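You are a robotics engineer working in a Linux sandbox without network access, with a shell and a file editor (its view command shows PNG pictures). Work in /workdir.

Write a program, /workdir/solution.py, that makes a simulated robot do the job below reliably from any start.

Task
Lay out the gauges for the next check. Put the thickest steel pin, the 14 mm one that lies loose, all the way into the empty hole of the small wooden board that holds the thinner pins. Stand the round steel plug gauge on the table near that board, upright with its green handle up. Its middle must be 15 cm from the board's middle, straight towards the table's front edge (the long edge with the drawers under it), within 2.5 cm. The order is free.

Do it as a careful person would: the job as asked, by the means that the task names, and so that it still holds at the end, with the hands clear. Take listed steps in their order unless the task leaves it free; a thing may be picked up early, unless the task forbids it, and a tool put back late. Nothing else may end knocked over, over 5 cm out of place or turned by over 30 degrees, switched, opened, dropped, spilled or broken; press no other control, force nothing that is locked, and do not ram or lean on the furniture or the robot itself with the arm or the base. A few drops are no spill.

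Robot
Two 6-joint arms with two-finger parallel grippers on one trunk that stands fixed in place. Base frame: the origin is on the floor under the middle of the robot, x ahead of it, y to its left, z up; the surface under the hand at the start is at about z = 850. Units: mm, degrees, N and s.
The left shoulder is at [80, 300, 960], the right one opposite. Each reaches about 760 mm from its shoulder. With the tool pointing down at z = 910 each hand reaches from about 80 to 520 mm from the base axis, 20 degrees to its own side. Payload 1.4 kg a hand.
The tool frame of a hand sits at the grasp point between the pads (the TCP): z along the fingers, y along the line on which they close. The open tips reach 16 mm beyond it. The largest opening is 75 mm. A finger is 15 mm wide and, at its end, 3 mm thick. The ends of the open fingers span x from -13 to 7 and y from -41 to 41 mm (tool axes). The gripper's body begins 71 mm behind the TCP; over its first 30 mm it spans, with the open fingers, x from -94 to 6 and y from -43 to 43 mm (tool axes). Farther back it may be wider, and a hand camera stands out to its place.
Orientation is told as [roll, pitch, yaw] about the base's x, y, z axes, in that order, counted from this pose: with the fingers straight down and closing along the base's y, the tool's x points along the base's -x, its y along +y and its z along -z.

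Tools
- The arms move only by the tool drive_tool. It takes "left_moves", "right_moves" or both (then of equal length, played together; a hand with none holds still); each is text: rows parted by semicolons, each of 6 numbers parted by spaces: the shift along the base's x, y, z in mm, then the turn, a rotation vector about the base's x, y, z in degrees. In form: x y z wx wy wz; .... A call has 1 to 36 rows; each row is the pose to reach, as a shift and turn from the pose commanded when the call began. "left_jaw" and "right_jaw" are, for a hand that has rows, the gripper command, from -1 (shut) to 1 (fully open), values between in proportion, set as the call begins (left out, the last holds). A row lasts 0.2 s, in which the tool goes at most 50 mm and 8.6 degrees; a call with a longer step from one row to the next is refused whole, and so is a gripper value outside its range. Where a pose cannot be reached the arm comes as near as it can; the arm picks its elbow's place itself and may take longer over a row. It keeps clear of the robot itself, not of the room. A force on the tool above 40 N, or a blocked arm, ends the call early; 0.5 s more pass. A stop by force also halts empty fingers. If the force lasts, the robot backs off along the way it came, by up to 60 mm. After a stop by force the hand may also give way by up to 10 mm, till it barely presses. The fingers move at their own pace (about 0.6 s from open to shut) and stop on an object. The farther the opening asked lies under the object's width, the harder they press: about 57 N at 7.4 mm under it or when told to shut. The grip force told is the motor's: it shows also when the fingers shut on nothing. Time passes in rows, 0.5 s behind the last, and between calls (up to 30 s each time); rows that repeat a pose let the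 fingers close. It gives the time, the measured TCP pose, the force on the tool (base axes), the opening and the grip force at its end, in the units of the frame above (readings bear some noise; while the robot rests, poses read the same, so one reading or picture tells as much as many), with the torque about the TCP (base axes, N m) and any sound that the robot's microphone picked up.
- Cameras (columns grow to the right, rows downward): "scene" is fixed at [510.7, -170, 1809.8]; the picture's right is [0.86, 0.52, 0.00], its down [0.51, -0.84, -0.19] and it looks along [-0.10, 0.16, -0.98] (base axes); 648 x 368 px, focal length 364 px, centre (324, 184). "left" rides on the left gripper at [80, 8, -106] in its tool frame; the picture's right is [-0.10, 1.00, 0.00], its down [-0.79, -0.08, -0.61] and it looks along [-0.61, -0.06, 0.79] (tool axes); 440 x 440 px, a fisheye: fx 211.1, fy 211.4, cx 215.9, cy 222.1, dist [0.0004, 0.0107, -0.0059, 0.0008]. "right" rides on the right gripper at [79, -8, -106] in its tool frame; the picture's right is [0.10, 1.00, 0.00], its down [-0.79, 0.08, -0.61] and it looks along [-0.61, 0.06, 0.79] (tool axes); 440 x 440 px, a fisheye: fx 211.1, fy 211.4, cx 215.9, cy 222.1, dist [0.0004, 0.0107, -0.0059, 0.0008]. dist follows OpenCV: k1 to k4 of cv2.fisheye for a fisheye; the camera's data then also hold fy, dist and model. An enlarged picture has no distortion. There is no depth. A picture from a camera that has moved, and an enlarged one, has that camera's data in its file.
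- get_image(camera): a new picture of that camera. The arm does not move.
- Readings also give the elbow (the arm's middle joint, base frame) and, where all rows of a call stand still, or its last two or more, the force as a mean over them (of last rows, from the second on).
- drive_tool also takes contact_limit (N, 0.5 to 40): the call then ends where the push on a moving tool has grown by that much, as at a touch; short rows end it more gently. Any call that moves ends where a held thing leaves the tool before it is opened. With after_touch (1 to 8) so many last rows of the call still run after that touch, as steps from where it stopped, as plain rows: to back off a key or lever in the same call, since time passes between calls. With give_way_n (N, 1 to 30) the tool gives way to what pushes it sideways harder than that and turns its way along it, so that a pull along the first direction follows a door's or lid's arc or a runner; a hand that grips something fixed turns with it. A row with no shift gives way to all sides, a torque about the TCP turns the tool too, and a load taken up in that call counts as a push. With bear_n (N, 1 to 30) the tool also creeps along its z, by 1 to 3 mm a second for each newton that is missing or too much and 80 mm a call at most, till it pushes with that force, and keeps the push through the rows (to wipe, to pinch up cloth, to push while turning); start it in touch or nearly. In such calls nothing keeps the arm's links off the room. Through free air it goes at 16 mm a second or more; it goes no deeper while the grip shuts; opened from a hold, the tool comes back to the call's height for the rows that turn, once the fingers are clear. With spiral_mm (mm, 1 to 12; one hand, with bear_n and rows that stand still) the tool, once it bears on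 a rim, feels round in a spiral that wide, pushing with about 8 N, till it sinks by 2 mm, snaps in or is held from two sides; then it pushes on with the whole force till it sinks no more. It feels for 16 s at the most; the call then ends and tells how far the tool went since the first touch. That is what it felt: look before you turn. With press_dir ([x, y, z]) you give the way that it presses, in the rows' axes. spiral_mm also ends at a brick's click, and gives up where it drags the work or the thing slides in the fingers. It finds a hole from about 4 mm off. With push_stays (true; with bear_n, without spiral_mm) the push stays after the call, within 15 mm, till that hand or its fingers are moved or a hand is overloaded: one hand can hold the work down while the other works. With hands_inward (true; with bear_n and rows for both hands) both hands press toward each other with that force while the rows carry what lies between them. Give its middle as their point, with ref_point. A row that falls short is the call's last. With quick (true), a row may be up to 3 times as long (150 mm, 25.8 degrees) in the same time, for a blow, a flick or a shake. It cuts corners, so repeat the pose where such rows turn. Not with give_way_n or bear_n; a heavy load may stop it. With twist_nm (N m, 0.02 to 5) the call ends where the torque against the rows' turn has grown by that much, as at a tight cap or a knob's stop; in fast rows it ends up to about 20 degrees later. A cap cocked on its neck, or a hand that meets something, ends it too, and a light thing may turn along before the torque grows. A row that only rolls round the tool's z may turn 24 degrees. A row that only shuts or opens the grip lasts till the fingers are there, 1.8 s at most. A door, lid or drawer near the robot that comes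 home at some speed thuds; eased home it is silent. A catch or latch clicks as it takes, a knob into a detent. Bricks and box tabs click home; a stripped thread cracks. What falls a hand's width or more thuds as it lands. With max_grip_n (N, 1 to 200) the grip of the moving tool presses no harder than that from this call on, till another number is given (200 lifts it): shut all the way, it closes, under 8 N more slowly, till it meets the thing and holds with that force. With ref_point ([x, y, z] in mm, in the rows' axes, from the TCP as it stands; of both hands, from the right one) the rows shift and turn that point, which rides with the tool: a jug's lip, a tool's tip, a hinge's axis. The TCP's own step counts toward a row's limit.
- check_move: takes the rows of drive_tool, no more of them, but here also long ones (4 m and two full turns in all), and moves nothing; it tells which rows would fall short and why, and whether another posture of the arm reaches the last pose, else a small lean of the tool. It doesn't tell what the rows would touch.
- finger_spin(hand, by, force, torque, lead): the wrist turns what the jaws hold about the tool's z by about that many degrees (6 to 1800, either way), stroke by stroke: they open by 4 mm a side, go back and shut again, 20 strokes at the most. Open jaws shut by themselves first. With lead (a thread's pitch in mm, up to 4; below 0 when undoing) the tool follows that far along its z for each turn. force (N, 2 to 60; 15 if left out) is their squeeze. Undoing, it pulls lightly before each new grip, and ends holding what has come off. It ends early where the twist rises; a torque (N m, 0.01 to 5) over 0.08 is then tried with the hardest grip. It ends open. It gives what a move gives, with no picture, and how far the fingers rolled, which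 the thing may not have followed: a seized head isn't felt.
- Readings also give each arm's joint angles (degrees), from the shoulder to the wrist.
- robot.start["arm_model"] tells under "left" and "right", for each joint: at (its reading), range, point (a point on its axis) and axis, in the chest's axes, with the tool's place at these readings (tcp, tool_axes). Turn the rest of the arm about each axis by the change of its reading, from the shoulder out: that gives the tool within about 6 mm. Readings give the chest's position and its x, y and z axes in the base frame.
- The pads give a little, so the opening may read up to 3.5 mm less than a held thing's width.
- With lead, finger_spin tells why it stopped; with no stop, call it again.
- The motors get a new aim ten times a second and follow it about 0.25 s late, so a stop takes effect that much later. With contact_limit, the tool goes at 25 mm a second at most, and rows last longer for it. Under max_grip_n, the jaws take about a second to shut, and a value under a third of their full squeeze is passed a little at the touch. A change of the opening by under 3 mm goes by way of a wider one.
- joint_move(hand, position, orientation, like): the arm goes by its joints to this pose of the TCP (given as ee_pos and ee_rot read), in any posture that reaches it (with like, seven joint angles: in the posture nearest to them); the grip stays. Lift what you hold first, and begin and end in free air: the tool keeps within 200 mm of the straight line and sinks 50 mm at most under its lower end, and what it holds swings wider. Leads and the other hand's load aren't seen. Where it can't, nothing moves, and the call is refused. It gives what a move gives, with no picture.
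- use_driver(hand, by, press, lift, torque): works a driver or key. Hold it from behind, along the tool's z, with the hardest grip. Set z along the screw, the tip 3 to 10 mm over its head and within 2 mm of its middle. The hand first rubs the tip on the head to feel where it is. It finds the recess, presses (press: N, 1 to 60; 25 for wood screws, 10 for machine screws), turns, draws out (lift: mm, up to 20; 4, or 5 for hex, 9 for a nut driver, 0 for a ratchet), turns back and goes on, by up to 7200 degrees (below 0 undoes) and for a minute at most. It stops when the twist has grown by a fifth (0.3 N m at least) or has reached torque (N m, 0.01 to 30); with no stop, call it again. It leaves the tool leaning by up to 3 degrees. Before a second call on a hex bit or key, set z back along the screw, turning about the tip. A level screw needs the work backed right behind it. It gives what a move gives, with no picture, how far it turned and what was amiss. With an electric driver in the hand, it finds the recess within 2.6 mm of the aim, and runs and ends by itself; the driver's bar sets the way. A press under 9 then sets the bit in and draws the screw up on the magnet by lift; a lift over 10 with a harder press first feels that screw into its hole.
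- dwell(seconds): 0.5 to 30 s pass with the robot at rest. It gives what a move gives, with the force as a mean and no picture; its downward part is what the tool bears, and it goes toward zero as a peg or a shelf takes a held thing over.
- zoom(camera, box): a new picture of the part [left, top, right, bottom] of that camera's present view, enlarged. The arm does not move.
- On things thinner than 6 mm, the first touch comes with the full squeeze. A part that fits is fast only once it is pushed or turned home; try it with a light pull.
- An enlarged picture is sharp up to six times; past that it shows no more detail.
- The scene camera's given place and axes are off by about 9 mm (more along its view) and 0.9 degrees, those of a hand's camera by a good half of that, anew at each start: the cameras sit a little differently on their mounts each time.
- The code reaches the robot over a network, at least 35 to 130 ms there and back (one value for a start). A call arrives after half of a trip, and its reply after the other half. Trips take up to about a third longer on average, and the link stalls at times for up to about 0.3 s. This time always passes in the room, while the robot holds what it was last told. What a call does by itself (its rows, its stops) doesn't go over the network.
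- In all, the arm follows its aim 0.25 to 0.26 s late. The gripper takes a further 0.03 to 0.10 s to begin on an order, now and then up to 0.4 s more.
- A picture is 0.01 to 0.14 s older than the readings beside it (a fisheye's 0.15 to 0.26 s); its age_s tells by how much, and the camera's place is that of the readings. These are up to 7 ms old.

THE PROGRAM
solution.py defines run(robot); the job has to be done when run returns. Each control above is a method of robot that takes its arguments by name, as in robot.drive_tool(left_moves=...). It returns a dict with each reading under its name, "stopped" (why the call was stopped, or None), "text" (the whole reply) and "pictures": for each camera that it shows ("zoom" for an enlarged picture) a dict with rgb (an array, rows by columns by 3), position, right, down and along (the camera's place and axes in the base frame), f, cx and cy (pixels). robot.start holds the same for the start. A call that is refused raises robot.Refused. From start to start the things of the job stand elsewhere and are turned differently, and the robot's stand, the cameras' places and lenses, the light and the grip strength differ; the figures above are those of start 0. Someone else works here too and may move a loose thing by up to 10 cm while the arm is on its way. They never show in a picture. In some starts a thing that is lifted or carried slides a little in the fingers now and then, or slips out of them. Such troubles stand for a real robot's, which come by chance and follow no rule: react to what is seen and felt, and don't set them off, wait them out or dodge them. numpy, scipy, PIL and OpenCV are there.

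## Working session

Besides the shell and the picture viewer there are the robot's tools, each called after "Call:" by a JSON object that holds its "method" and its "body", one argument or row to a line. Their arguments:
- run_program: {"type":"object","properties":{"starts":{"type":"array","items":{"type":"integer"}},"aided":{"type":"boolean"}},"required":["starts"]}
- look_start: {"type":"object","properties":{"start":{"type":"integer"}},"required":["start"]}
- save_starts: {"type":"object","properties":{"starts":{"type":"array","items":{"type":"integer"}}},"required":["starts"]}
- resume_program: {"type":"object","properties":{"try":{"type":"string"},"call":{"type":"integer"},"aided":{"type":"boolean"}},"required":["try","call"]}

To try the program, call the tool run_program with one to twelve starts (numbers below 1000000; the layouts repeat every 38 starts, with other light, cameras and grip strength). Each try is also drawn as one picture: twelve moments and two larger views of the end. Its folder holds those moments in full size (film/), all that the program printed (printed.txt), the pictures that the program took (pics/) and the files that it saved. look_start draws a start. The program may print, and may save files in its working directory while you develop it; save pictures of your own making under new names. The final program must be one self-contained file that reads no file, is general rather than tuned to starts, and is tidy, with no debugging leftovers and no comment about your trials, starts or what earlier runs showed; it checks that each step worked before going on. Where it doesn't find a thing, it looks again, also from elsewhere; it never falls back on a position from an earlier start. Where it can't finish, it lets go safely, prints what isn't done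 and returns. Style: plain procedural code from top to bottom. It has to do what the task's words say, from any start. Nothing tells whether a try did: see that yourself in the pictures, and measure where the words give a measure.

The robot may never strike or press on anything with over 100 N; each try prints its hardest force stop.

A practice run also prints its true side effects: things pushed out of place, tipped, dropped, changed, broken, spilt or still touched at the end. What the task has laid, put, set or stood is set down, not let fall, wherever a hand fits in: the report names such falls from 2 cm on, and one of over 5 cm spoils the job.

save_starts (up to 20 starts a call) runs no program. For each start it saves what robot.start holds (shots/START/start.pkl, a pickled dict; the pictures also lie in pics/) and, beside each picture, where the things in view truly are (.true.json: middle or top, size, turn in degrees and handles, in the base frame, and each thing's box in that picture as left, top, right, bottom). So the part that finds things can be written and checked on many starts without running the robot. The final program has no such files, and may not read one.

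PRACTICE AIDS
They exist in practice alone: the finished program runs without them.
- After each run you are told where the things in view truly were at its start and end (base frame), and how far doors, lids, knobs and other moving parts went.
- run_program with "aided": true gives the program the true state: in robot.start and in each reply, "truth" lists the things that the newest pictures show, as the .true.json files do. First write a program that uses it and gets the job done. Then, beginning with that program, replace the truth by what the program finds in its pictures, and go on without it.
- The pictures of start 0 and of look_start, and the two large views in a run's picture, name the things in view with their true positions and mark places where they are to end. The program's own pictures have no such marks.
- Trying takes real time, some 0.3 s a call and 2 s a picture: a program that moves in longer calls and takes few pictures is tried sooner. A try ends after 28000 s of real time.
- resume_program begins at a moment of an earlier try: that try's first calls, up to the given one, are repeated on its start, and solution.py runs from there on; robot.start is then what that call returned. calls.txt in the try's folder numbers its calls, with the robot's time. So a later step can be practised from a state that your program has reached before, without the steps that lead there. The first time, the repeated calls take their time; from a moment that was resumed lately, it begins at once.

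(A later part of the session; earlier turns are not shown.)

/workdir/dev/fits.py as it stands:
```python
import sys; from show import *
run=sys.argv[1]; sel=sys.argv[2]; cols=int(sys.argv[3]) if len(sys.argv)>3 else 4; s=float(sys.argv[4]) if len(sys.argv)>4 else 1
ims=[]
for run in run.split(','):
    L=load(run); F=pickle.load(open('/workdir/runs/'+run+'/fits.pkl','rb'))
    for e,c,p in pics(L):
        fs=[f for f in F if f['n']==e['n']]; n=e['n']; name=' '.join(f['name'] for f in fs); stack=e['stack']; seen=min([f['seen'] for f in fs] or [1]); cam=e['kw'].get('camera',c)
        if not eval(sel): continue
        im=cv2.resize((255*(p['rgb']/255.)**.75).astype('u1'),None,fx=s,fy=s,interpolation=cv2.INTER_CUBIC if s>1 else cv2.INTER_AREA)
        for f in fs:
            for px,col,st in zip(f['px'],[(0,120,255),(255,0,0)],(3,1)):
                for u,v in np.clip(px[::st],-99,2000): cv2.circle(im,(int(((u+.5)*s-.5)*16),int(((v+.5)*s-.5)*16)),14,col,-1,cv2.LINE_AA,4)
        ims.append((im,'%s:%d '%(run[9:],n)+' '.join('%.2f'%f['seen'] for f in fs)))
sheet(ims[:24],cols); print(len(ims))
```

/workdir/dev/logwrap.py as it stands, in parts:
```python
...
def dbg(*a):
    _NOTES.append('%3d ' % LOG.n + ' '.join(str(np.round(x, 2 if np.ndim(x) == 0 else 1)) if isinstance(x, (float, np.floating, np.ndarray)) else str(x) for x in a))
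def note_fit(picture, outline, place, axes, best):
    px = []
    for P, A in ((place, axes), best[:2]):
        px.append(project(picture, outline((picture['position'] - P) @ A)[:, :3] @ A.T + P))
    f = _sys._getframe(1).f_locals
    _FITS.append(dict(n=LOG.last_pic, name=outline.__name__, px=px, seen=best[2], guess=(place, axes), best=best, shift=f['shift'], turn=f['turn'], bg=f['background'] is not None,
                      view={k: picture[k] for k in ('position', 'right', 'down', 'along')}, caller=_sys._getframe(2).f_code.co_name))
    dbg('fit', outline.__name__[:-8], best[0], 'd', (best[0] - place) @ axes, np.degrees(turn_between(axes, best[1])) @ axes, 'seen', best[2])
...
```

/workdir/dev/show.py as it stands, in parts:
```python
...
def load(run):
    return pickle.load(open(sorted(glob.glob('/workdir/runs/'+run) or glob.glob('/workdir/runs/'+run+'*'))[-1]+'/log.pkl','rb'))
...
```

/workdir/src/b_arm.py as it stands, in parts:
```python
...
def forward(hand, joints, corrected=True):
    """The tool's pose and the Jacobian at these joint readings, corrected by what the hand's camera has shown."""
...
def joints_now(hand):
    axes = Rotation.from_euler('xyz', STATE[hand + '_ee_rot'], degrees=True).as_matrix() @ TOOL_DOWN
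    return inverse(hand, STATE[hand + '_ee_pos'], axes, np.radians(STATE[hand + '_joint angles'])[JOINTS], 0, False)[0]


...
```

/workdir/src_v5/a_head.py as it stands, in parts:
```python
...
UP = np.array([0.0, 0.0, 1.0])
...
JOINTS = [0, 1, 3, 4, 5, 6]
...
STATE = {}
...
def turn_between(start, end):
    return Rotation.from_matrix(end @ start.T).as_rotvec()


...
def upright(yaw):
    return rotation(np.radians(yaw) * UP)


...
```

```bash
cd /workdir; python3 dev/digest.py "033*"; awk '$1<=36' runs/033_start2063/notes.txt | cut -c1-180; cd dev; python3 fits.py 033_start2063 "4<n<36 and cam" 5 0.7
```

```text
== 033_start2060 calibra: 92-93 confirm:board_and_hole 85-98 confirm:plug 6-81 confirm:pin 86-99 move_pl:plug 32-82 pick_pi:pin_and_label 60-84 hand_ov:pin_top 68-76 see_pin:pin 75-75 see_boa:board_and_hole 81-83 see_pin:pin_and_label 68-69 see_pin:pin_top 75-76 see_boa:board 74-74
    L-0.01 R11[  4 -220  -2] L-0.01 R21[ 57 -302  -2] L-0.0 R41[-1 -4 -1] grip('left',(1,-1,8,30)) L-0.13 R60[-1 -4 -2 ] grip('left',(-1,1,15,-30)) !!72 LAY left [417.6 229.2 873.4] L0.59 R85[-1 -4 -1] grip('left',(1,-1,8,0)) o49 o24 o1 Ldown 0.03 t-27,7,76 t6,1,18 t4,-2,-1 t-3,1,-3 t-7,-0,-13 t-5,-0,-20 t-1,-0,-22 END 22.13 [ 0.6 -1.6 -1.4] held [24.4 -0.2 16.9] TILT 0
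== 033_start2063 calibra: 93-94 confirm:board_and_hole 23-63 confirm:plug 3-67 confirm:pin 81-81 move_pl:plug 73-76
    L0.01 R13[ 21 -246  -3] !!16 STOPPED implausible level L0.01 R25[ 21 -246  -3] !!28 STOPPED implausible level L0.02 R37[ 21 -246  -3] !!40 STOPPED implausible level L0.01 R49[ 21 -246  -3] !!52 STOPPED implausible level L0.01 R61[ 21 -246  -3] !!64 STOPPED implausible level L-0.01 R73[ 21 -246  -3] !!76 STOPPED implausible level L0.01 R85[ 21 -246  -3] !!88 STOPPED implausible level L0.01 R97[ 21 -246  -3] !!100 STOPPED implausible level L0.01 R109[ 21 -246  -3] !!112 STOPPED implausible level L0.03 R121[ 21 -246  -3] !!124 STOPPED implausible level L0.03 R133[ 21 -246  -3] !!136 STOPPED implausible level L0.01 R145[ 21 -246  -3] !!148 STOPPED implausible level L0.03 R157[ 21 -246  -3] !!160 STOPPED implausible level L0.0 R169[ 21 -246  -3] !!172 STOPPED implausible level L0.0 R181[ 21 -24 ... -3] !!244 STOPPED implausible level R251[ 21 -246  -3] !!254 STOPPED implausible level R261[ 21 -246  -3] !!264 STOPPED implausible level R271[ 21 -246  -3] !!274 STOPPED implausible level END None [  21.7 -246.4   -3.3] held [24.4 -0.2 16.9] TILT 90
== 033_start2071 calibra: 91-95 confirm:board_and_hole 13-82 confirm:plug 59-70 confirm:pin 12-86 move_pl:plug 67-81 pick_pi:pin_and_label 63-95 hand_ov:pin_top 67-76 see_pin:pin 74-74 see_boa:board_and_hole 80-90 see_pin:pin_and_label 61-64 see_pin:pin_top 48-65 see_boa:board 83-83
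    L0.02 R11[ 53 -161  3] L0.04 R30[-2 0 2] grip('left',(1,-1,8,30)) !!43 STOPPED stopped in row 3 (left hand): the held thing left the tool; the commanded pose is n L-0.47 R53[-2 0 2] !!64 STOPPED stopped in row 17 (right hand): the held thing left the tool; the commanded pose is L-0.51 R72[ -2 -71  2] !!83 STOPPED stopped in row 14 (right hand): the held thing left the tool; the commanded pose is L-0.52 R91[ 0 -69  2] L-0.51 R110[-1 4 2] grip('left',(-1,1,15,-30)) !!122 STOPPED stopped in row 9 (left hand): the held thing left the tool; the commanded pose is n L-0.5 R133[-1 4 2] !!144 STOPPED stopped in row 14 (right hand): the held thing left the tool; the commanded pose is L-0.46 R152[0 6 2] grip('left',(-1,1,8,-10)) L-0.42 R171[0 4 2] grip('left',(-1,1,8,-10)) L-0.62 R190[0 4 2] grip('le ... [11 -2 2] L-0.68 R227[-5 -1 2] grip('left',(1,-1,8,10)) L-0.47 R246[-4 -1 2] grip('left',(1,-1,8,0)) o51 o23 o1 Ldown 0.02 t-45,-6,84 t6,-3,17 t5,-1,-0 t-4,-0,-3 t-5,-1,-14 t-5,-1,-23 t-1,-0,-23 END 22.85 [-0.8 -3.1  2.4] held [19.3 -0.  15.2] TILT 0
  2 fit  [396.9 301.8 884.4] d [1.3 4.4 0.7] [-0. -0.  0.] seen 0.93
  4 fit  [ 299.1 -297.5  890.9] d [ 7.7  2.8 -6.2] [ 0.  0. -0.] seen 0.94
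  5 move left [ 300.  370. 1090.] miss [ 0.6 -0.6 -0.7] [ 0.1 -0.2 -0.2]
  6 move right [ 300. -370. 1090.] miss [ 2.1 -1.9  0.3] [ 0.1 -0.2 -0.6]
  7 TRUE pin [385.0, 100.0, 857.0] yaw -90.0 tilt 90; plug [447.0, -268.0, 912.0] yaw -97.0 tilt 0
  8 fit board_and_hole [569.3 -25.5 877.8] d [-1.7  1.5 -2.2] [ 0.1 -0.2  0.7] seen 0.6
  9 fit board_and_hole [ 753.5 -361.7  878. ] d [-14.5   2.   -2. ] [-0.1  0.  -1. ] seen 0.25
 10 fit plug [ 441.  -271.9  846.7] d [ 3.9 -5.6 -3.3] [-0.1 -0.   0. ] seen 0.66
 11 fit plug [674.2 444.5 849.5] d [ 15.2 -56.5  -0.5] [ 0.1  0.  -0. ] seen 0.05
 12 fit pin [380.5  89.5 856. ] d [ 1.5 -1.   0.5] [ 0.  -0.2  0. ] seen 0.81
 13 LABEL 0.01 [-1.  0.  0.]
 13 SURVEY scene board [569.32 -25.47 877.82] plug [ 441.04 -271.94  846.69] edge [280.   -25.47 850.  ] out [-1. -0. -0.] pin [380.5   89.49 855.99]
 13 ROUND 23 plug off [  21.7 -246.5   -3.3] spot [419.3 -25.5 850. ]
 14 move right [ 366.2 -277.5 1028.7] miss [-0.2  3.4  2.7] [-0.1 -0.   1.3]
 16 fit plug [ 463.5 -268.   902.4] d [22.5  4.  55.7] [-0.1 -8.   0. ] seen 0.76
 16 level right [  0.    0.  -40.2] [ 7.9 -0.4  0.5]
 16 STOPPED implausible level
 17 move right [ 319.1 -283.3 1062.8] miss [-1.3 -0.3 -1.2] [ 0.1  0.7 -0.5]
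 18 move right [ 300. -370. 1090.] miss [ 0.4 -0.1  0.9] [ 0.1 -0.1 -0.5]
 19 TRUE pin [385.0, 100.0, 857.0] yaw -90.0 tilt 90; plug [447.0, -268.0, 912.0] yaw -97.0 tilt 0
 20 fit board_and_hole [569.6 -25.6 877.4] d [-1.4  0.4 -2.6] [ 0.1 -0.2  0.7] seen 0.6
 21 fit board_and_hole [ 753.4 -361.6  877.9] d [-14.5   2.1  -2.1] [-0.   0.  -1.1] seen 0.25
 22 fit plug [ 441.  -272.   846.7] d [ 3.8 -5.7 -3.3] [-0.1 -0.   0. ] seen 0.67
 23 fit plug [672.2 444.5 849.4] d [ 13.1 -56.5  -0.6] [0.1 0.  0. ] seen 0.05
 24 fit pin [380.5  89.5 856. ] d [ 1.5 -1.   0.5] [ 0.  -0.1  0. ] seen 0.81
 25 LABEL 0.01 [-1.  0.  0.]
 25 SURVEY scene board [569.6  -25.64 877.44] plug [ 441.02 -271.96  846.68] edge [280.   -25.64 850.  ] out [-1. -0. -0.] pin [380.5   89.49 855.99]
 25 ROUND 22 plug off [  21.4 -246.3   -3.3] spot [419.6 -25.6 850. ]
 26 move right [ 366.2 -277.5 1028.7] miss [ 0.9  2.4 -1.4] [ 0.  -0.3  1. ]
 28 fit plug [ 463.1 -268.6  904.7] d [22.1  3.4 58. ] [-0.3 -9.   0. ] seen 0.74
 28 level right [  0.   0. -41.] [ 9.  -0.6  0.7]
 28 STOPPED implausible level
 29 move right [ 318.2 -282.4 1067.2] miss [-0.5 -2.7 -1.1] [-0.   0.6 -0.2]
 30 move right [ 300. -370. 1090.] miss [-1.3 -0.2  0.9] [ 0.3 -0.2 -1.1]
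 31 TRUE pin [385.0, 100.0, 857.0] yaw -90.0 tilt 90; plug [447.0, -268.0, 912.0] yaw -97.0 tilt 0
 32 fit board_and_hole [569.4 -25.5 877.8] d [-1.6  1.5 -2.2] [ 0.1 -0.2  0.6] seen 0.61
 33 fit board_and_hole [ 753.5 -361.7  878. ] d [-14.5   2.   -2. ] [-0.1  0.  -1.1] seen 0.25
 34 fit plug [ 441.  -272.   846.7] d [ 3.8 -5.7 -3.3] [-0.1 -0.   0. ] seen 0.67
 35 fit plug [669.7 444.5 849.3] d [ 10.6 -56.4  -0.7] [ 0.1 -0.  -0. ] seen 0.05
 36 fit pin [380.5  89.5 856. ] d [ 1.5 -1.   0.5] [ 0.  -0.1  0. ] seen 0.81
21
```

View /workdir/pics/a.png

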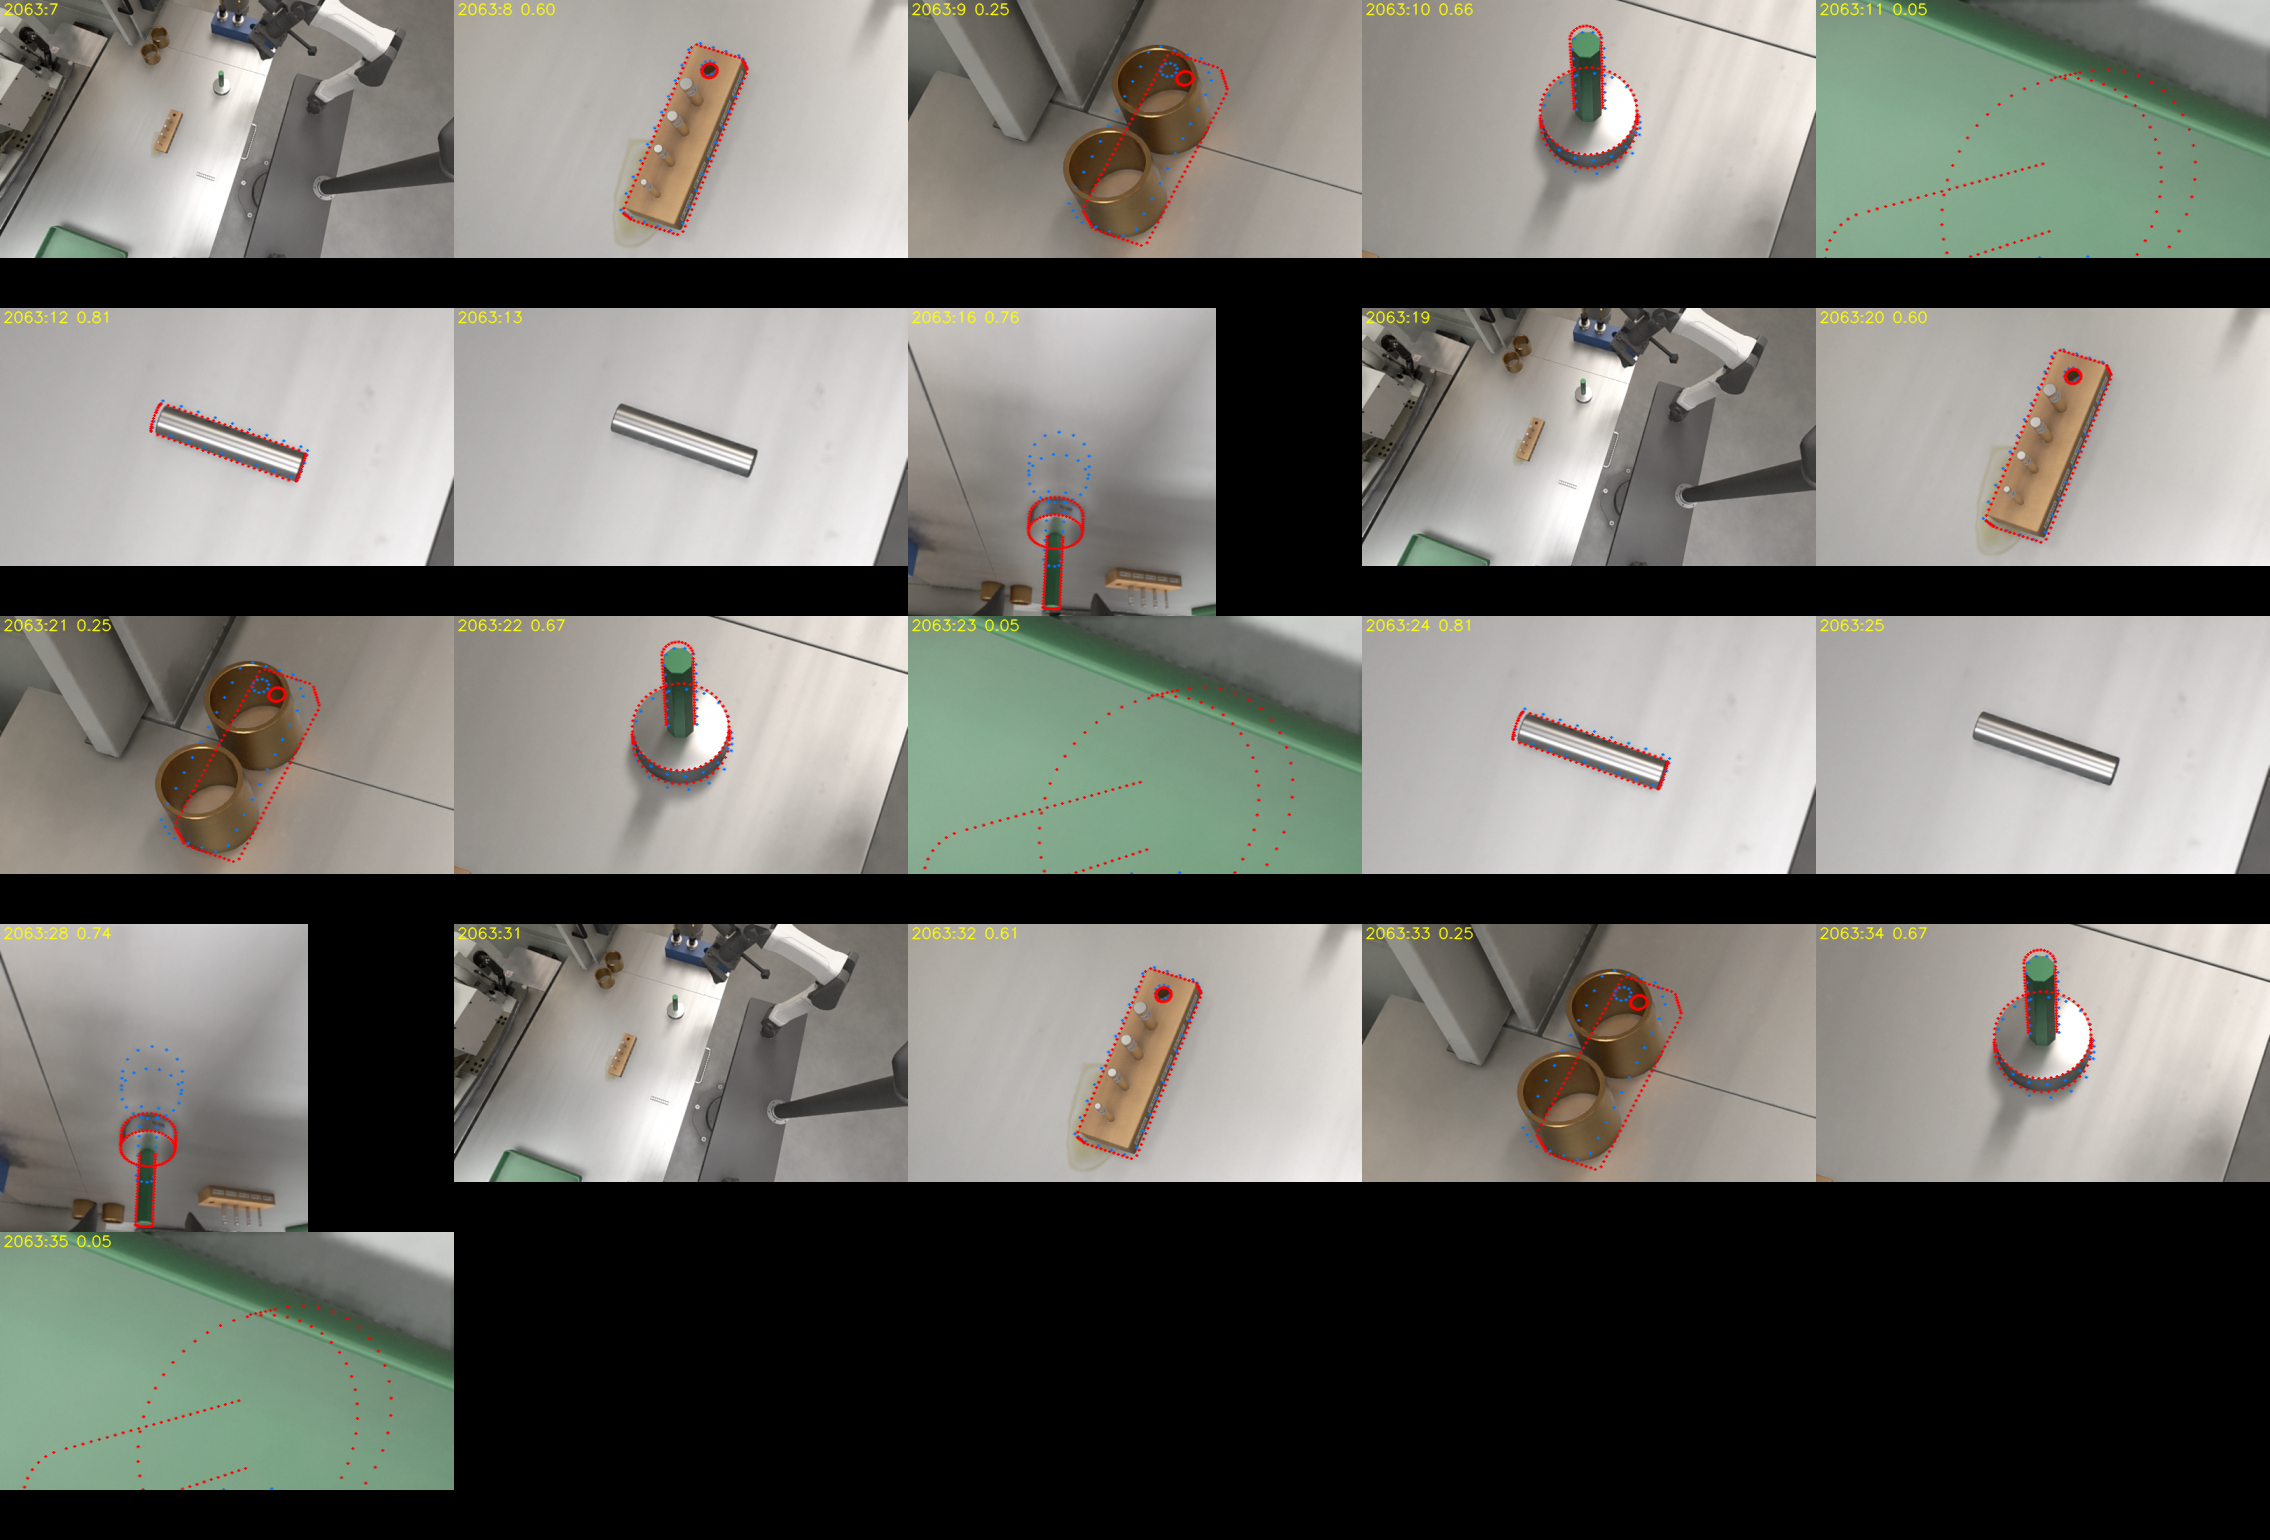

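```bash
cd /workdir; cat > dev/t38.py <<'E'
import glob,pickle,sys,cv2,numpy as np
g={}
exec(''.join(open(f).read() for f in sorted(glob.glob('/workdir/src/[a-f]_*.py')))+'\ndef dbg(*a):pass\ndef note_fit(*a):pass\n',g); globals().update({k:v for k,v in g.items() if k[0]!='_'})
np.set_printoptions(precision=1,suppress=True,linewidth=200)
d='/workdir/runs/033_start2063'; L=pickle.load(open(d+'/log.pkl','rb')); F=pickle.load(open(d+'/fits.pkl','rb'))
for n in (0,6,14,15): print(n,L[n]['r']['right_ee_pos'],L[n]['r']['right_ee_rot'],L[n]['r']['right_joint angles'],L[n]['r']['right_ft_force'],L[n]['r']['chest position'])
p=L[16]['r']['pictures']['zoom']; print({k:v for k,v in p.items() if k!='rgb'}); f=[f for f in F if f['n']==16][0]; print(f['view'])
for t in L[16]['r']['truth']: print(t)
im=cv2.imdecode(p['rgb'],1); cv2.imwrite('/workdir/pics/a.png',cv2.resize(im,None,fx=2,fy=2,interpolation=cv2.INTER_CUBIC))
E
python3 dev/t38.py
```

```text
0 [307.0, -300.2, 884.7] [0.4, -0.6, 0.0] [-0.3, 7.6, 0.0, 118.5, 53.2, 89.6, -0.3] [-0.6, -0.5, -0.2] [0.0, -0.1, 960.1]
6 [297.9, -368.1, 1089.7] [-0.2, -34.8, -14.3] [-16.3, -22.6, 0.0, 100.9, 66.9, 89.1, -1.7] [-0.4, 1.4, 0.5] [0.0, -0.1, 960.1]
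14 [366.4, -280.9, 1026.0] [0.2, -52.0, 2.8] [3.8, -28.7, 0.0, 128.6, 28.1, 90.6, 0.6] [0.1, -0.9, 2.8] [0.0, -0.1, 960.1]
15 [366.3, -280.8, 1025.9] [0.2, -52.0, 2.8] [3.8, -28.7, 0.0, 128.6, 28.1, 90.6, 0.6] [-1.0, -1.8, 1.8] [0.0, -0.1, 960.1]
{'position': array([ 234.7, -295.2, 1029.9]), 'right': array([-0.1,  1. , -0.1]), 'down': array([-0. ,  0.1,  1. ]), 'along': array([ 1. ,  0.1, -0. ]), 'f': 228.3, 'cx': 197.6, 'cy': 432.0, 'age_s': 0.231}
{'position': array([ 243.1, -297. , 1031.8]), 'right': array([-0.1,  1. , -0.1]), 'down': array([-0. ,  0.1,  1. ]), 'along': array([ 1. ,  0.1, -0. ])}
{'name': 'pin gauge', 'centre': [385.0, 100.0, 857.0], 'size': [14.0, 14.0, 70.0], 'yaw': -90.0, 'tilt': 90, 'foot_top_z': [850.0, 864.0]}
{'name': '14 mm hole', 'top': [580.0, -84.0, 858.0], 'size': [14.0, 14.0], 'yaw': -90.0}
{'name': 'plug gauge', 'centre': [447.0, -268.0, 912.0], 'size': [74.0, 74.0, 125.0], 'yaw': -97.0, 'tilt': 0, 'foot_top_z': [850.0, 975.0]}
{'name': 'loading table', 'top': [640.0, 221.0, 850.0], 'size': [1204.0, 716.0], 'yaw': -90.0}
{'name': 'tool holder', 'centre': [470.0, -555.0, 945.0], 'size': [46.0, 46.0, 165.0], 'yaw': -90.0, 'tilt': 0, 'foot_top_z': [863.0, 1028.0]}
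{'name': 'tool holder rack', 'centre': [435.0, -555.0, 881.0], 'size': [290.0, 85.0, 62.0], 'yaw': 0.0, 'tilt': 0, 'foot_top_z': [850.0, 912.0]}
{'name': 'right table drawer', 'centre': [432.0, -110.0, 726.0], 'handles': [[258.0, -110.0, 745.0]], 'moves': 'slides', 'axis': [-1.0, 0.0, 0.0], 'now': 0.0, 'shut_open': [0.0, 320.0]}
{'name': 'tool holder', 'centre': [540.0, -555.0, 949.0], 'size': [46.0, 46.0, 173.0], 'yaw': -90.0, 'tilt': 0, 'foot_top_z': [863.0, 1036.0]}
{'name': 'pin gauge', 'centre': [580.0, -52.0, 893.0], 'size': [12.0, 12.0, 70.0], 'yaw': -90.0, 'tilt': 0, 'foot_top_z': [858.0, 928.0]}
{'name': 'pin gauge', 'centre': [580.0, -20.0, 893.0], 'size': [10.0, 10.0, 70.0], 'yaw': -90.0, 'tilt': 0, 'foot_top_z': [858.0, 928.0]}
{'name': 'pin gauge block', 'centre': [580.0, -20.0, 865.0], 'size': [170.0, 50.0, 30.0], 'yaw': -90.0, 'tilt': 0, 'foot_top_z': [850.0, 880.0]}
{'name': 'pin gauge', 'centre': [580.0, 12.0, 893.0], 'size': [8.0, 8.0, 70.0], 'yaw': -90.0, 'tilt': 0, 'foot_top_z': [858.0, 928.0]}
{'name': 'pin gauge', 'centre': [580.0, 44.0, 893.0], 'size': [6.0, 6.0, 70.0], 'yaw': -90.0, 'tilt': 0, 'foot_top_z': [858.0, 928.0]}
{'name': 'left table drawer', 'centre': [432.0, 540.0, 726.0], 'handles': [[258.0, 540.0, 745.0]], 'moves': 'slides', 'axis': [-1.0, 0.0, 0.0], 'now': 0.0, 'shut_open': [0.0, 320.0]}
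{'name': 'bronze sleeve', 'centre': [780.0, -310.0, 877.0], 'size': [74.0, 74.0, 54.0], 'yaw': -90.0, 'tilt': 0, 'foot_top_z': [850.0, 904.0]}
{'name': 'bronze sleeve', 'centre': [775.0, -400.0, 877.0], 'size': [74.0, 74.0, 54.0], 'yaw': -70.0, 'tilt': 0, 'foot_top_z': [850.0, 904.0]}
```

View /workdir/pics/a.png

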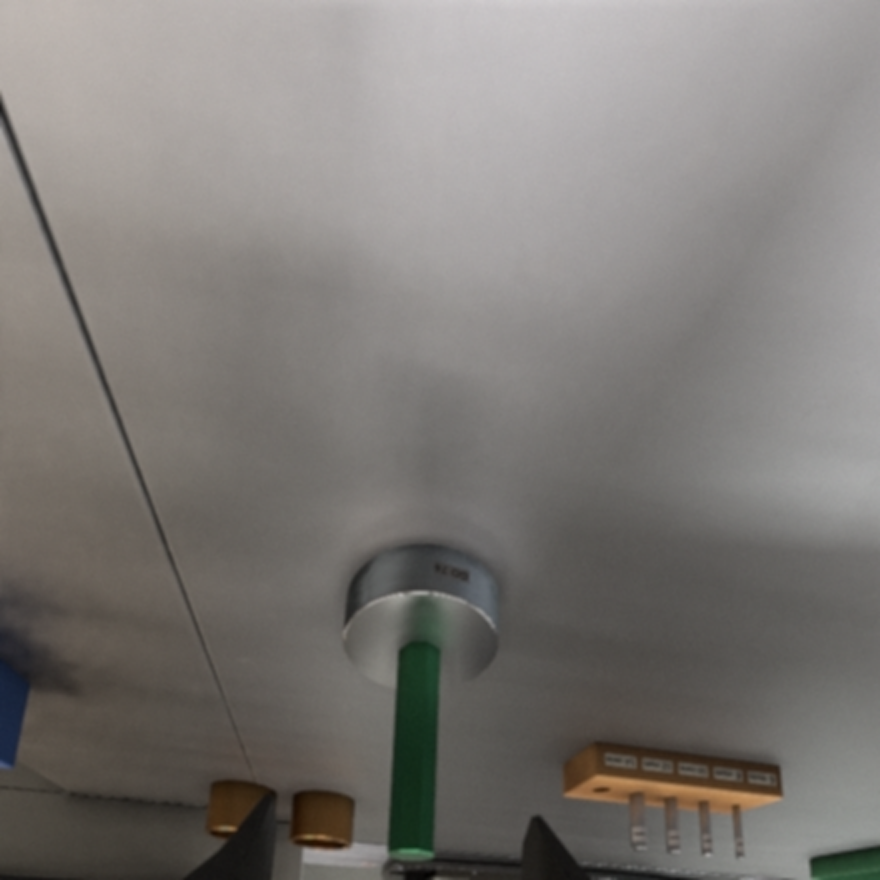

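```bash
cd /workdir; cat >> dev/t38.py <<'E'
P=np.array([[555,-105,880],[555,65,880],[605,-105,880],[555,-105,850],[555,65,850],[447,-268,975],[447,-268,873],[780,-310,904],[775,-400,904]],float)
U=np.array([[598,773],[782,797],[565,795],[597,743],[779,765],[411,855],[420,641],[322,843],[237,832]])/2.
K=np.array([[p['f'],0,p['cx']],[0,p['f'],p['cy']],[0,0,1]]); A=np.array([p[k] for k in('right','down','along')])
ok,r,t=cv2.solvePnP(P,U,K,None,cv2.Rodrigues(A)[0],(-A@p['position'])[:,None].copy(),True)
Rm=cv2.Rodrigues(r)[0]; C=-Rm.T@t[:,0]; print('PNP',C,'turn',np.degrees(turn_between(A.T,Rm.T)),'res',np.abs(cv2.projectPoints(P,r,t,K,None)[0][:,0]-U).max())
tcp=np.array(L[15]['r']['right_ee_pos']); print('PNP true tcp - read',C+Rm.T@A@(tcp-f['view']['position'])-tcp)
E
python3 dev/t38.py | grep PNP; grep -h "level right" runs/0[23]*/notes.txt | python3 -c "
import sys,re,numpy as np
z=[]
for l in sys.stdin:
    g=re.findall(r'\[(.*?)\]',l)
    if len(g)==2: z.append(round(float(g[0].split()[2])/5)*5)
import collections; print(sorted(collections.Counter(z).items()))"; grep -H "level right" runs/02[0-7]*/notes.txt | head -3
```

```text
PNP [ 253.7 -307.5 1014.1] turn [-0.3  9.3  3. ] res 2.336221818493982
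PNP true tcp - read [  6.9  -4.1 -37.6]
[(-40, 23), (-20, 7), (-15, 13), (-10, 24), (-5, 77), (0, 240), (5, 93), (10, 9), (15, 7), (20, 2)]
runs/020_start17/notes.txt: 23 level right [ 0.9  7.9 -0.3] [-2.5  0.4  3.3]
runs/020_start17/notes.txt: 26 level right [ 1.2  7.9 -0.3] [-2.5  0.5  3.2]
runs/020_start17/notes.txt: 29 level right [1.  8.1 0.3] [-2.6  0.2  3.3]
```

```bash
cd /workdir; cat > dev/t39.py <<'E'
# collect observations: (run, hand, joints, thing place / up / x in the tool frame, truth)
import glob,pickle,sys,cv2,numpy as np
exec(''.join(open(f).read() for f in sorted(glob.glob('/workdir/src/[a-f]_*.py')))+'\ndef dbg(*a):pass\ndef note_fit(*a):pass\n')
OUT={}
for d in sorted(glob.glob('/workdir/runs/0[23]*')):
    try: F=pickle.load(open(d+'/fits.pkl','rb')); L=pickle.load(open(d+'/log.pkl','rb'))
    except Exception: continue
    if 'arm_model' not in L[0]['r']: continue
    by={e['n']:e for e in L}; STATE.clear(); STATE.update(L[0]['r']); corr={}
    for h in('left','right'): STATE[h+' error']=np.zeros((2,3))
    cal=[f for f in F if f['caller']=='calibrate']
    for h,f in zip(('left','right'),cal): corr[h]=-(f['best'][0]-f['guess'][0])@f['guess'][1]
    for f in F:
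        kind={'pick_pin':'pin','move_plug':'plug','see_board':'board'}.get(f['caller'])
        if not kind or f['seen']<0.7: continue
        e=by[f['n']]; hand=e['kw']['camera']; p=e['r']['pictures']['zoom']; STATE.update({k:v for k,v in by[f['n']-1]['r'].items() if k!='pictures'})
        t=[t for t in e['r'].get('truth') or [] if (kind=='pin' and t['name']=='pin gauge' and t['size'][0]==14) or (kind=='plug' and t['name']=='plug gauge') or (kind=='board' and t['name']=='pin gauge block')]
        if not t: continue
        t=t[0]; q=joints_now(hand); P,A=forward(hand,q)[:2]
        if kind=='pin' and (f['shift'][0]<4 or (f['name']=='pin_outline' and abs(abs(t['yaw'])-90)>1)): continue
        Au=np.array([f['view'][k] for k in('right','down','along')]).T; Ar=np.array([p[k] for k in('right','down','along')]).T
        M=A.T@Ar@Au.T; place=(p['position']-P)@A+corr[hand]+M@(f['best'][0]-f['view']['position']); axes=M@f['best'][1]
        true=np.array(t['centre'],float)+{'pin':0,'plug':-62,'board':15}[kind]*UP
        if kind=='pin':
            z=upright(t['yaw']+90)[:,0]; dirs=[(axes[:,2],z*np.sign(z@A@axes[:,2]))]
        elif kind=='plug': dirs=[(axes[:,2],UP)]
        else: dirs=[(axes[:,2],UP),(axes[:,0],upright(t['yaw']+90)[:,0])]
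        OUT.setdefault((d[14:],hand),dict(start={k:L[0]['r'][k] for k in('arm_model','chest axes','chest position')},obs=[]))['obs'].append(dict(n=f['n'],kind=kind,q=q,place=place,true=true,dirs=dirs,shift=f['shift'][0]))
pickle.dump(OUT,open('/tmp/obs.pkl','wb')); print(len(OUT))
E
python3 dev/t39.py; cat > dev/t40.py <<'E'
import glob,pickle,sys,cv2,numpy as np
from scipy.optimize import least_squares
exec(''.join(open(f).read() for f in sorted(glob.glob('/workdir/src/[a-f]_*.py')))+'\ndef dbg(*a):pass\ndef note_fit(*a):pass\n')
np.set_printoptions(precision=1,suppress=True,linewidth=200)
O=pickle.load(open('/tmp/obs.pkl','rb')); seen=set()
for (run,hand),D in sorted(O.items(),key=lambda kv:(kv[0][1],-len({o['kind'] for o in kv[1]['obs']}),kv[0][0])):
    if (run[4:],hand) in seen or len(D['obs'])<3: continue
    seen.add((run[4:],hand)); STATE.update(D['start']); STATE[hand+' error']=np.zeros((2,3))
    def res(x):
        r=[]
        for o in D['obs'][:24]:
            P,A,_=forward(hand,o['q']+np.radians(x[:6])); r+=list((P+A@o['place']+x[6:]-o['true'])/2)
            for a,b in o['dirs']: r+=list(np.degrees(np.cross(A@a,b))/0.6)
        return np.r_[r,x[:6]/6,x[6:]/8]
    s=least_squares(res,np.zeros(9),loss='soft_l1'); q0=np.radians(np.array(STATE['arm_model'][hand]['at'])[JOINTS])
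    P0,A0,_=forward(hand,q0); P1,A1,_=forward(hand,q0+np.radians(s.x[:6]))
    print(hand[0],run.ljust(14),len(D['obs']),''.join(sorted({o['kind'][:2] for o in D['obs']})),'dq',s.x[:6],'sh',s.x[6:],'rms %.1f'%np.sqrt(np.mean(s.fun[:-9]**2)),'at start',P1+s.x[6:]-P0,np.degrees(turn_between(A0,A1)))
E
python3 dev/t40.py
```

```text
119
l 021_start23    4 pi dq [0.5 0.1 0.7 0.5 1.5 0.6] sh [ 2.9 -2.3  2.4] rms 0.2 at start [-3.1 -1.1  0. ] [1.5 1.3 0.1]
l 027_start7     4 pi dq [1.4 0.2 0.1 0.5 3.2 0.6] sh [ 0.1 -0.4 -0.7] rms 0.3 at start [-2.8  0.7 -1.4] [ 3.3  0.7 -0.8]
l 029_start20    4 pi dq [-0.5 -1.2  1.3 -1.4 -2.  -0.7] sh [-1.2  1.  -0.7] rms 0.2 at start [-1.2 -1.2  0.1] [-2.  -1.2 -0.2]
l 031_start2003  4 pi dq [-0.1  0.6 -0.1  1.1  0.4  1.7] sh [2.5 0.3 1.4] rms 0.6 at start [-2.5  0.7 -0.7] [0.4 1.7 1.8]
l 031_start2047  4 pi dq [-1.   0.6 -0.5  2.1 -0.9  2.6] sh [ 3.6 -1.5 -0.1] rms 0.4 at start [-3.5 -0.3 -0.1] [-0.9  2.3  3.7]
l 032_start2035  4 pi dq [ 0.3 -0.5  1.1 -0.9  1.1  1.7] sh [ 0.3 -0.3  1.6] rms 0.3 at start [-1.3 -0.3  0. ] [ 1.  -0.3  1.4]
l 032_start2052  7 pi dq [-0.1  0.7 -1.2 -2.9 -0.3 -2.6] sh [-19.8  -1.5   0.5] rms 0.6 at start [-1.7  0.6 -1.1] [-0.2 -3.5 -2.4]
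l 033_start2071  13 pi dq [ 0.5 -0.1  0.1 -0.5  0.8 -4.5] sh [-1.7  0.7 -1.6] rms 0.3 at start [ 0.4  3.4 -1.8] [ 0.8 -0.5 -5. ]
r 020_start22    7 bopl dq [-1.1  1.8 -1.7  3.6 -1.7 -2.1] sh [ 4.3  2.3 -1.3] rms 0.4 at start [-3.8 -0.6 -2.1] [1.8 3.6 1. ]
r 021_start19    12 bopl dq [-0.9  0.4  0.1 -0.  -0.8  4.8] sh [-1.8 -1.3 -0.1] rms 0.5 at start [-2.7 -0.4 -3. ] [ 0.8  0.5 -5.7]
r 022_start21    8 bopl dq [ 0.8 -0.   0.3 -0.1  1.4 -3.5] sh [-1.6  0.3  0.8] rms 0.5 at start [-2.6 -1.8  0.1] [-1.4  0.2  4.3]
r 022_start24    5 bopl dq [-0.3  0.3  0.2  0.1 -1.8  2.5] sh [-1.  -5.9  2.2] rms 0.3 at start [-2.9 -0.6  0.1] [ 1.8  0.6 -2.8]
r 022_start25    11 bopl dq [ 0.8 -0.7  2.  -4.4  2.  -2. ] sh [-11.3   1.8   3.5] rms 3.4 at start [-3.  -0.7 -2.4] [-2.  -3.   2.8]
r 022_start27    8 bopl dq [ 1.1  0.4 -0.2  1.6  2.  -2.3] sh [ 5.8 -2.4 -0.2] rms 0.4 at start [-0.4 -3.4 -0.7] [-2.   1.9  3.4]
r 022_start28    6 bopl dq [ 0.2  0.   0.1 -1.8 -0.3 -1.7] sh [-7.5 -2.1 -0. ] rms 0.4 at start [-0.8 -1.1 -1.9] [ 0.3 -1.6  2. ]
r 022_start29    4 bopl dq [ 0.1  0.3  0.4 -0.1 -0.3 -0.8] sh [-2.3 -1.4  3.3] rms 0.3 at start [-4.8 -0.8  0.5] [0.3 0.6 0.9]
r 022_start30    6 bopl dq [-0.  -0.2  1.1 -3.   0.7  4. ] sh [-10.6   0.    6.3] rms 1.7 at start [-4.5  0.9  1.2] [-0.7 -2.1 -4. ]
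r 022_start31    5 bopl dq [ 0.4  0.9 -1.1  2.1  0.6 -2.6] sh [ 1.  -0.5 -3.1] rms 0.3 at start [-2.8 -2.1 -2.3] [-0.6  1.9  3. ]
r 023_start20    6 bopl dq [ 0.9  0.4 -0.2  1.   3.  -0.1] sh [ 0.5  2.4 -1.6] rms 0.3 at start [-3.2 -0.8 -2.2] [-3.   1.3  1. ]
r 023_start32    6 bopl dq [ 0.6  0.5 -0.2  0.8  3.   0.5] sh [ 0.5  4.  -0.4] rms 0.4 at start [-2.6 -0.7 -1.7] [-3.   1.1  0.1]
r 023_start33    6 bopl dq [-0.2  1.2 -1.2  3.9  0.1  0. ] sh [ 8.3 -1.  -1.9] rms 0.4 at start [-3.1 -2.3 -1.3] [-0.1  3.9 -0.2]
r 023_start34    6 bopl dq [ 1.4  0.7 -0.7  3.8  2.6  0.5] sh [12.5 -5.3 -2.7] rms 0.3 at start [-0.6 -4.5 -1.1] [-2.6  3.8  1. ]
r 023_start35    6 bopl dq [-0.3  0.7 -0.9  2.2 -1.1  0.4] sh [ 1.4 -2.9 -1.1] rms 0.5 at start [-3.7 -1.5  0.2] [ 1.1  2.  -0.7]
r 023_start36    6 bopl dq [-0.1  0.5 -0.7  1.  -0.7 -0.2] sh [-3.3 -2.2 -0.9] rms 0.3 at start [-4.3 -0.9 -0.3] [0.7 0.7 0.1]
r 023_start37    6 bopl dq [ 0.8  0.1 -0.5 -0.8  2.  -0.2] sh [-7.9 -1.   0.5] rms 0.3 at start [-2.3 -2.   1. ] [-2.  -1.1  1. ]
r 024_start1     12 bopl dq [ 0.9  0.2 -0.1 -0.4  2.4 -0.7] sh [-5.1  0.4  1.2] rms 0.5 at start [-3.  -1.8  0.1] [-2.4 -0.3  1.6]
r 024_start17    6 bopl dq [-0.7  0.5 -0.6  0.4 -2.8  3.1] sh [-4.2 -7.1 -0.6] rms 0.4 at start [-3.5 -1.  -0.7] [ 2.8  0.4 -3.9]
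r 024_start2     6 bopl dq [-0.6  1.6 -0.6  3.4 -0.9  0.7] sh [ 8.7 -1.4  0.6] rms 0.4 at start [-4.5 -1.5 -3.5] [ 0.9  4.5 -1.3]
r 024_start26    6 bopl dq [ 0.1  0.4 -0.3  3.7  0.4  0.8] sh [ 9.  -1.4  0.2] rms 0.4 at start [-5.2 -1.   2.2] [-0.4  3.8 -0.7]
r 024_start9     12 bopl dq [ 0.7  0.4  0.5 -1.2  1.2  2.3] sh [-6.1 -3.   6. ] rms 0.4 at start [-4.2 -0.6  1.1] [-1.2 -0.4 -1.6]
r 026_start1045  6 bopl dq [-0.3  0.1 -0.2  1.3 -0.3  5.3] sh [ 1.1 -1.8 -0. ] rms 0.4 at start [-3.4  1.2  0.9] [ 0.2  1.2 -5.6]
r 026_start1060  6 bopl dq [ 0.2  0.7 -0.5  3.5  1.6 -0.2] sh [ 9.   2.9 -2.8] rms 0.4 at start [-4.1 -0.5 -1.7] [-1.6  3.7  0.4]
r 027_start11    11 bopl dq [-0.3  0.3  0.7  9.8 -2.4 -1.8] sh [40.1 -5.2 -8.3] rms 0.5 at start [-4.7 -0.5 -0.4] [ 2.6 10.8  1.3]
r 027_start7     14 bopl dq [-0.4  0.6 -0.2 -1.5 -1.2  0.4] sh [-8.3 -4.1 -0.5] rms 0.3 at start [-1.7 -2.5 -4.1] [ 1.2 -1.1 -0.8]
r 028_start0     7 bopl dq [-0.8  1.1 -1.  -1.8 -1.8 -0.6] sh [-14.2  -1.6   0.5] rms 0.3 at start [-2.3 -1.6 -3.1] [ 1.8 -1.8 -0.2]
r 030_start3     6 bopl dq [ 1.4  0.1  1.2 -2.6  2.5  4.9] sh [-5.2 -4.6  3.9] rms 0.5 at start [-0.9 -0.1 -2.8] [-2.5 -1.4 -3.6]
r 031_start2003  9 bopl dq [ 0.5  0.8 -0.2  0.9  2.2 -2.7] sh [-0.6  2.9  0.7] rms 0.4 at start [-3.9 -2.9 -1.8] [-2.2  1.5  3.2]
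r 031_start2011  6 bopl dq [-0.3  0.6 -0.3  1.  -0.7  0. ] sh [-0.5 -2.9 -0.3] rms 0.5 at start [-4.1 -2.4 -1.9] [ 0.7  1.4 -0.3]
r 031_start2022  6 bopl dq [ 0.3  0.5 -0.2  1.7  1.6  2.2] sh [2.4 0.5 0.7] rms 0.3 at start [-4.5 -0.8  0.1] [-1.6  2.  -1.8]
r 031_start2029  9 bopl dq [ 0.  -0.1  0.9 -5.5  0.2 -0.1] sh [-19.8  -0.8   2.8] rms 0.5 at start [-1.6 -1.1 -3.4] [-0.1 -4.6  0.1]
r 031_start2047  6 bopl dq [ 0.1  1.3 -1.7  4.8 -0.1  0.3] sh [ 9.  -3.3 -3.6] rms 0.4 at start [-3.4 -2.2 -0.6] [ 0.   4.3 -0.2]
r 032_start2052  8 bopl dq [-0.3  0.2  0.8 -3.  -1.1  0. ] sh [-9.7 -1.4  3.9] rms 0.4 at start [-2.2  0.3 -2.5] [ 1.1 -1.9 -0.3]
r 033_start2060  6 bopl dq [ 0.2  0.5 -0.1  1.6  1.4  1.7] sh [2.3 1.2 1.4] rms 0.4 at start [-4.4 -0.1  0.1] [-1.4  2.  -1.5]
r 033_start2071  19 bopl dq [-0.2  0.4 -0.1  0.8 -0.5  4.8] sh [ 1.8 -4.4  0.2] rms 0.4 at start [-1.2 -0.4 -0.8] [ 0.5  1.  -5. ]
r 020_start18    3 pl dq [ 0.7 -0.4  0.4 -1.1  1.9  1.5] sh [-5.6 -0.9  2.6] rms 0.2 at start [-2.7 -0.8  2.5] [-1.9 -1.1 -0.8]
r 021_start23    12 pl dq [ 0.   0.7 -0.6 -0.4 -0.7 -0.3] sh [-7.4 -3.7  2.7] rms 0.3 at start [-3.3 -1.9  0.5] [ 0.7 -0.3  0.3]
r 024_start4     6 pl dq [0.6 0.5 0.  2.1 0.6 6.3] sh [ 7.  -7.1  3.4] rms 0.5 at start [-2.4 -0.8  2.3] [-0.8  2.6 -5.7]
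r 024_start5     3 pl dq [ 0.4  0.7 -0.4  1.5  1.  -0.7] sh [1.6 0.5 0.7] rms 0.2 at start [-3.6 -0.9 -0.5] [-1.   1.9  1.1]
r 031_start2035  6 pl dq [ 0.9 -0.3  0.7 -0.3  1.9 -1.7] sh [-0.6  0.7  1.6] rms 0.3 at start [-2.6 -1.2  0.9] [-1.9  0.1  2.6]
r 033_start2063  23 pl dq [-0.3  7.6 -0.3  1.8 -0.5  0.6] sh [1.5 0.  1.5] rms 0.4 at start [-15.9   1.  -24.7] [ 0.5  9.1 -0.8]
```

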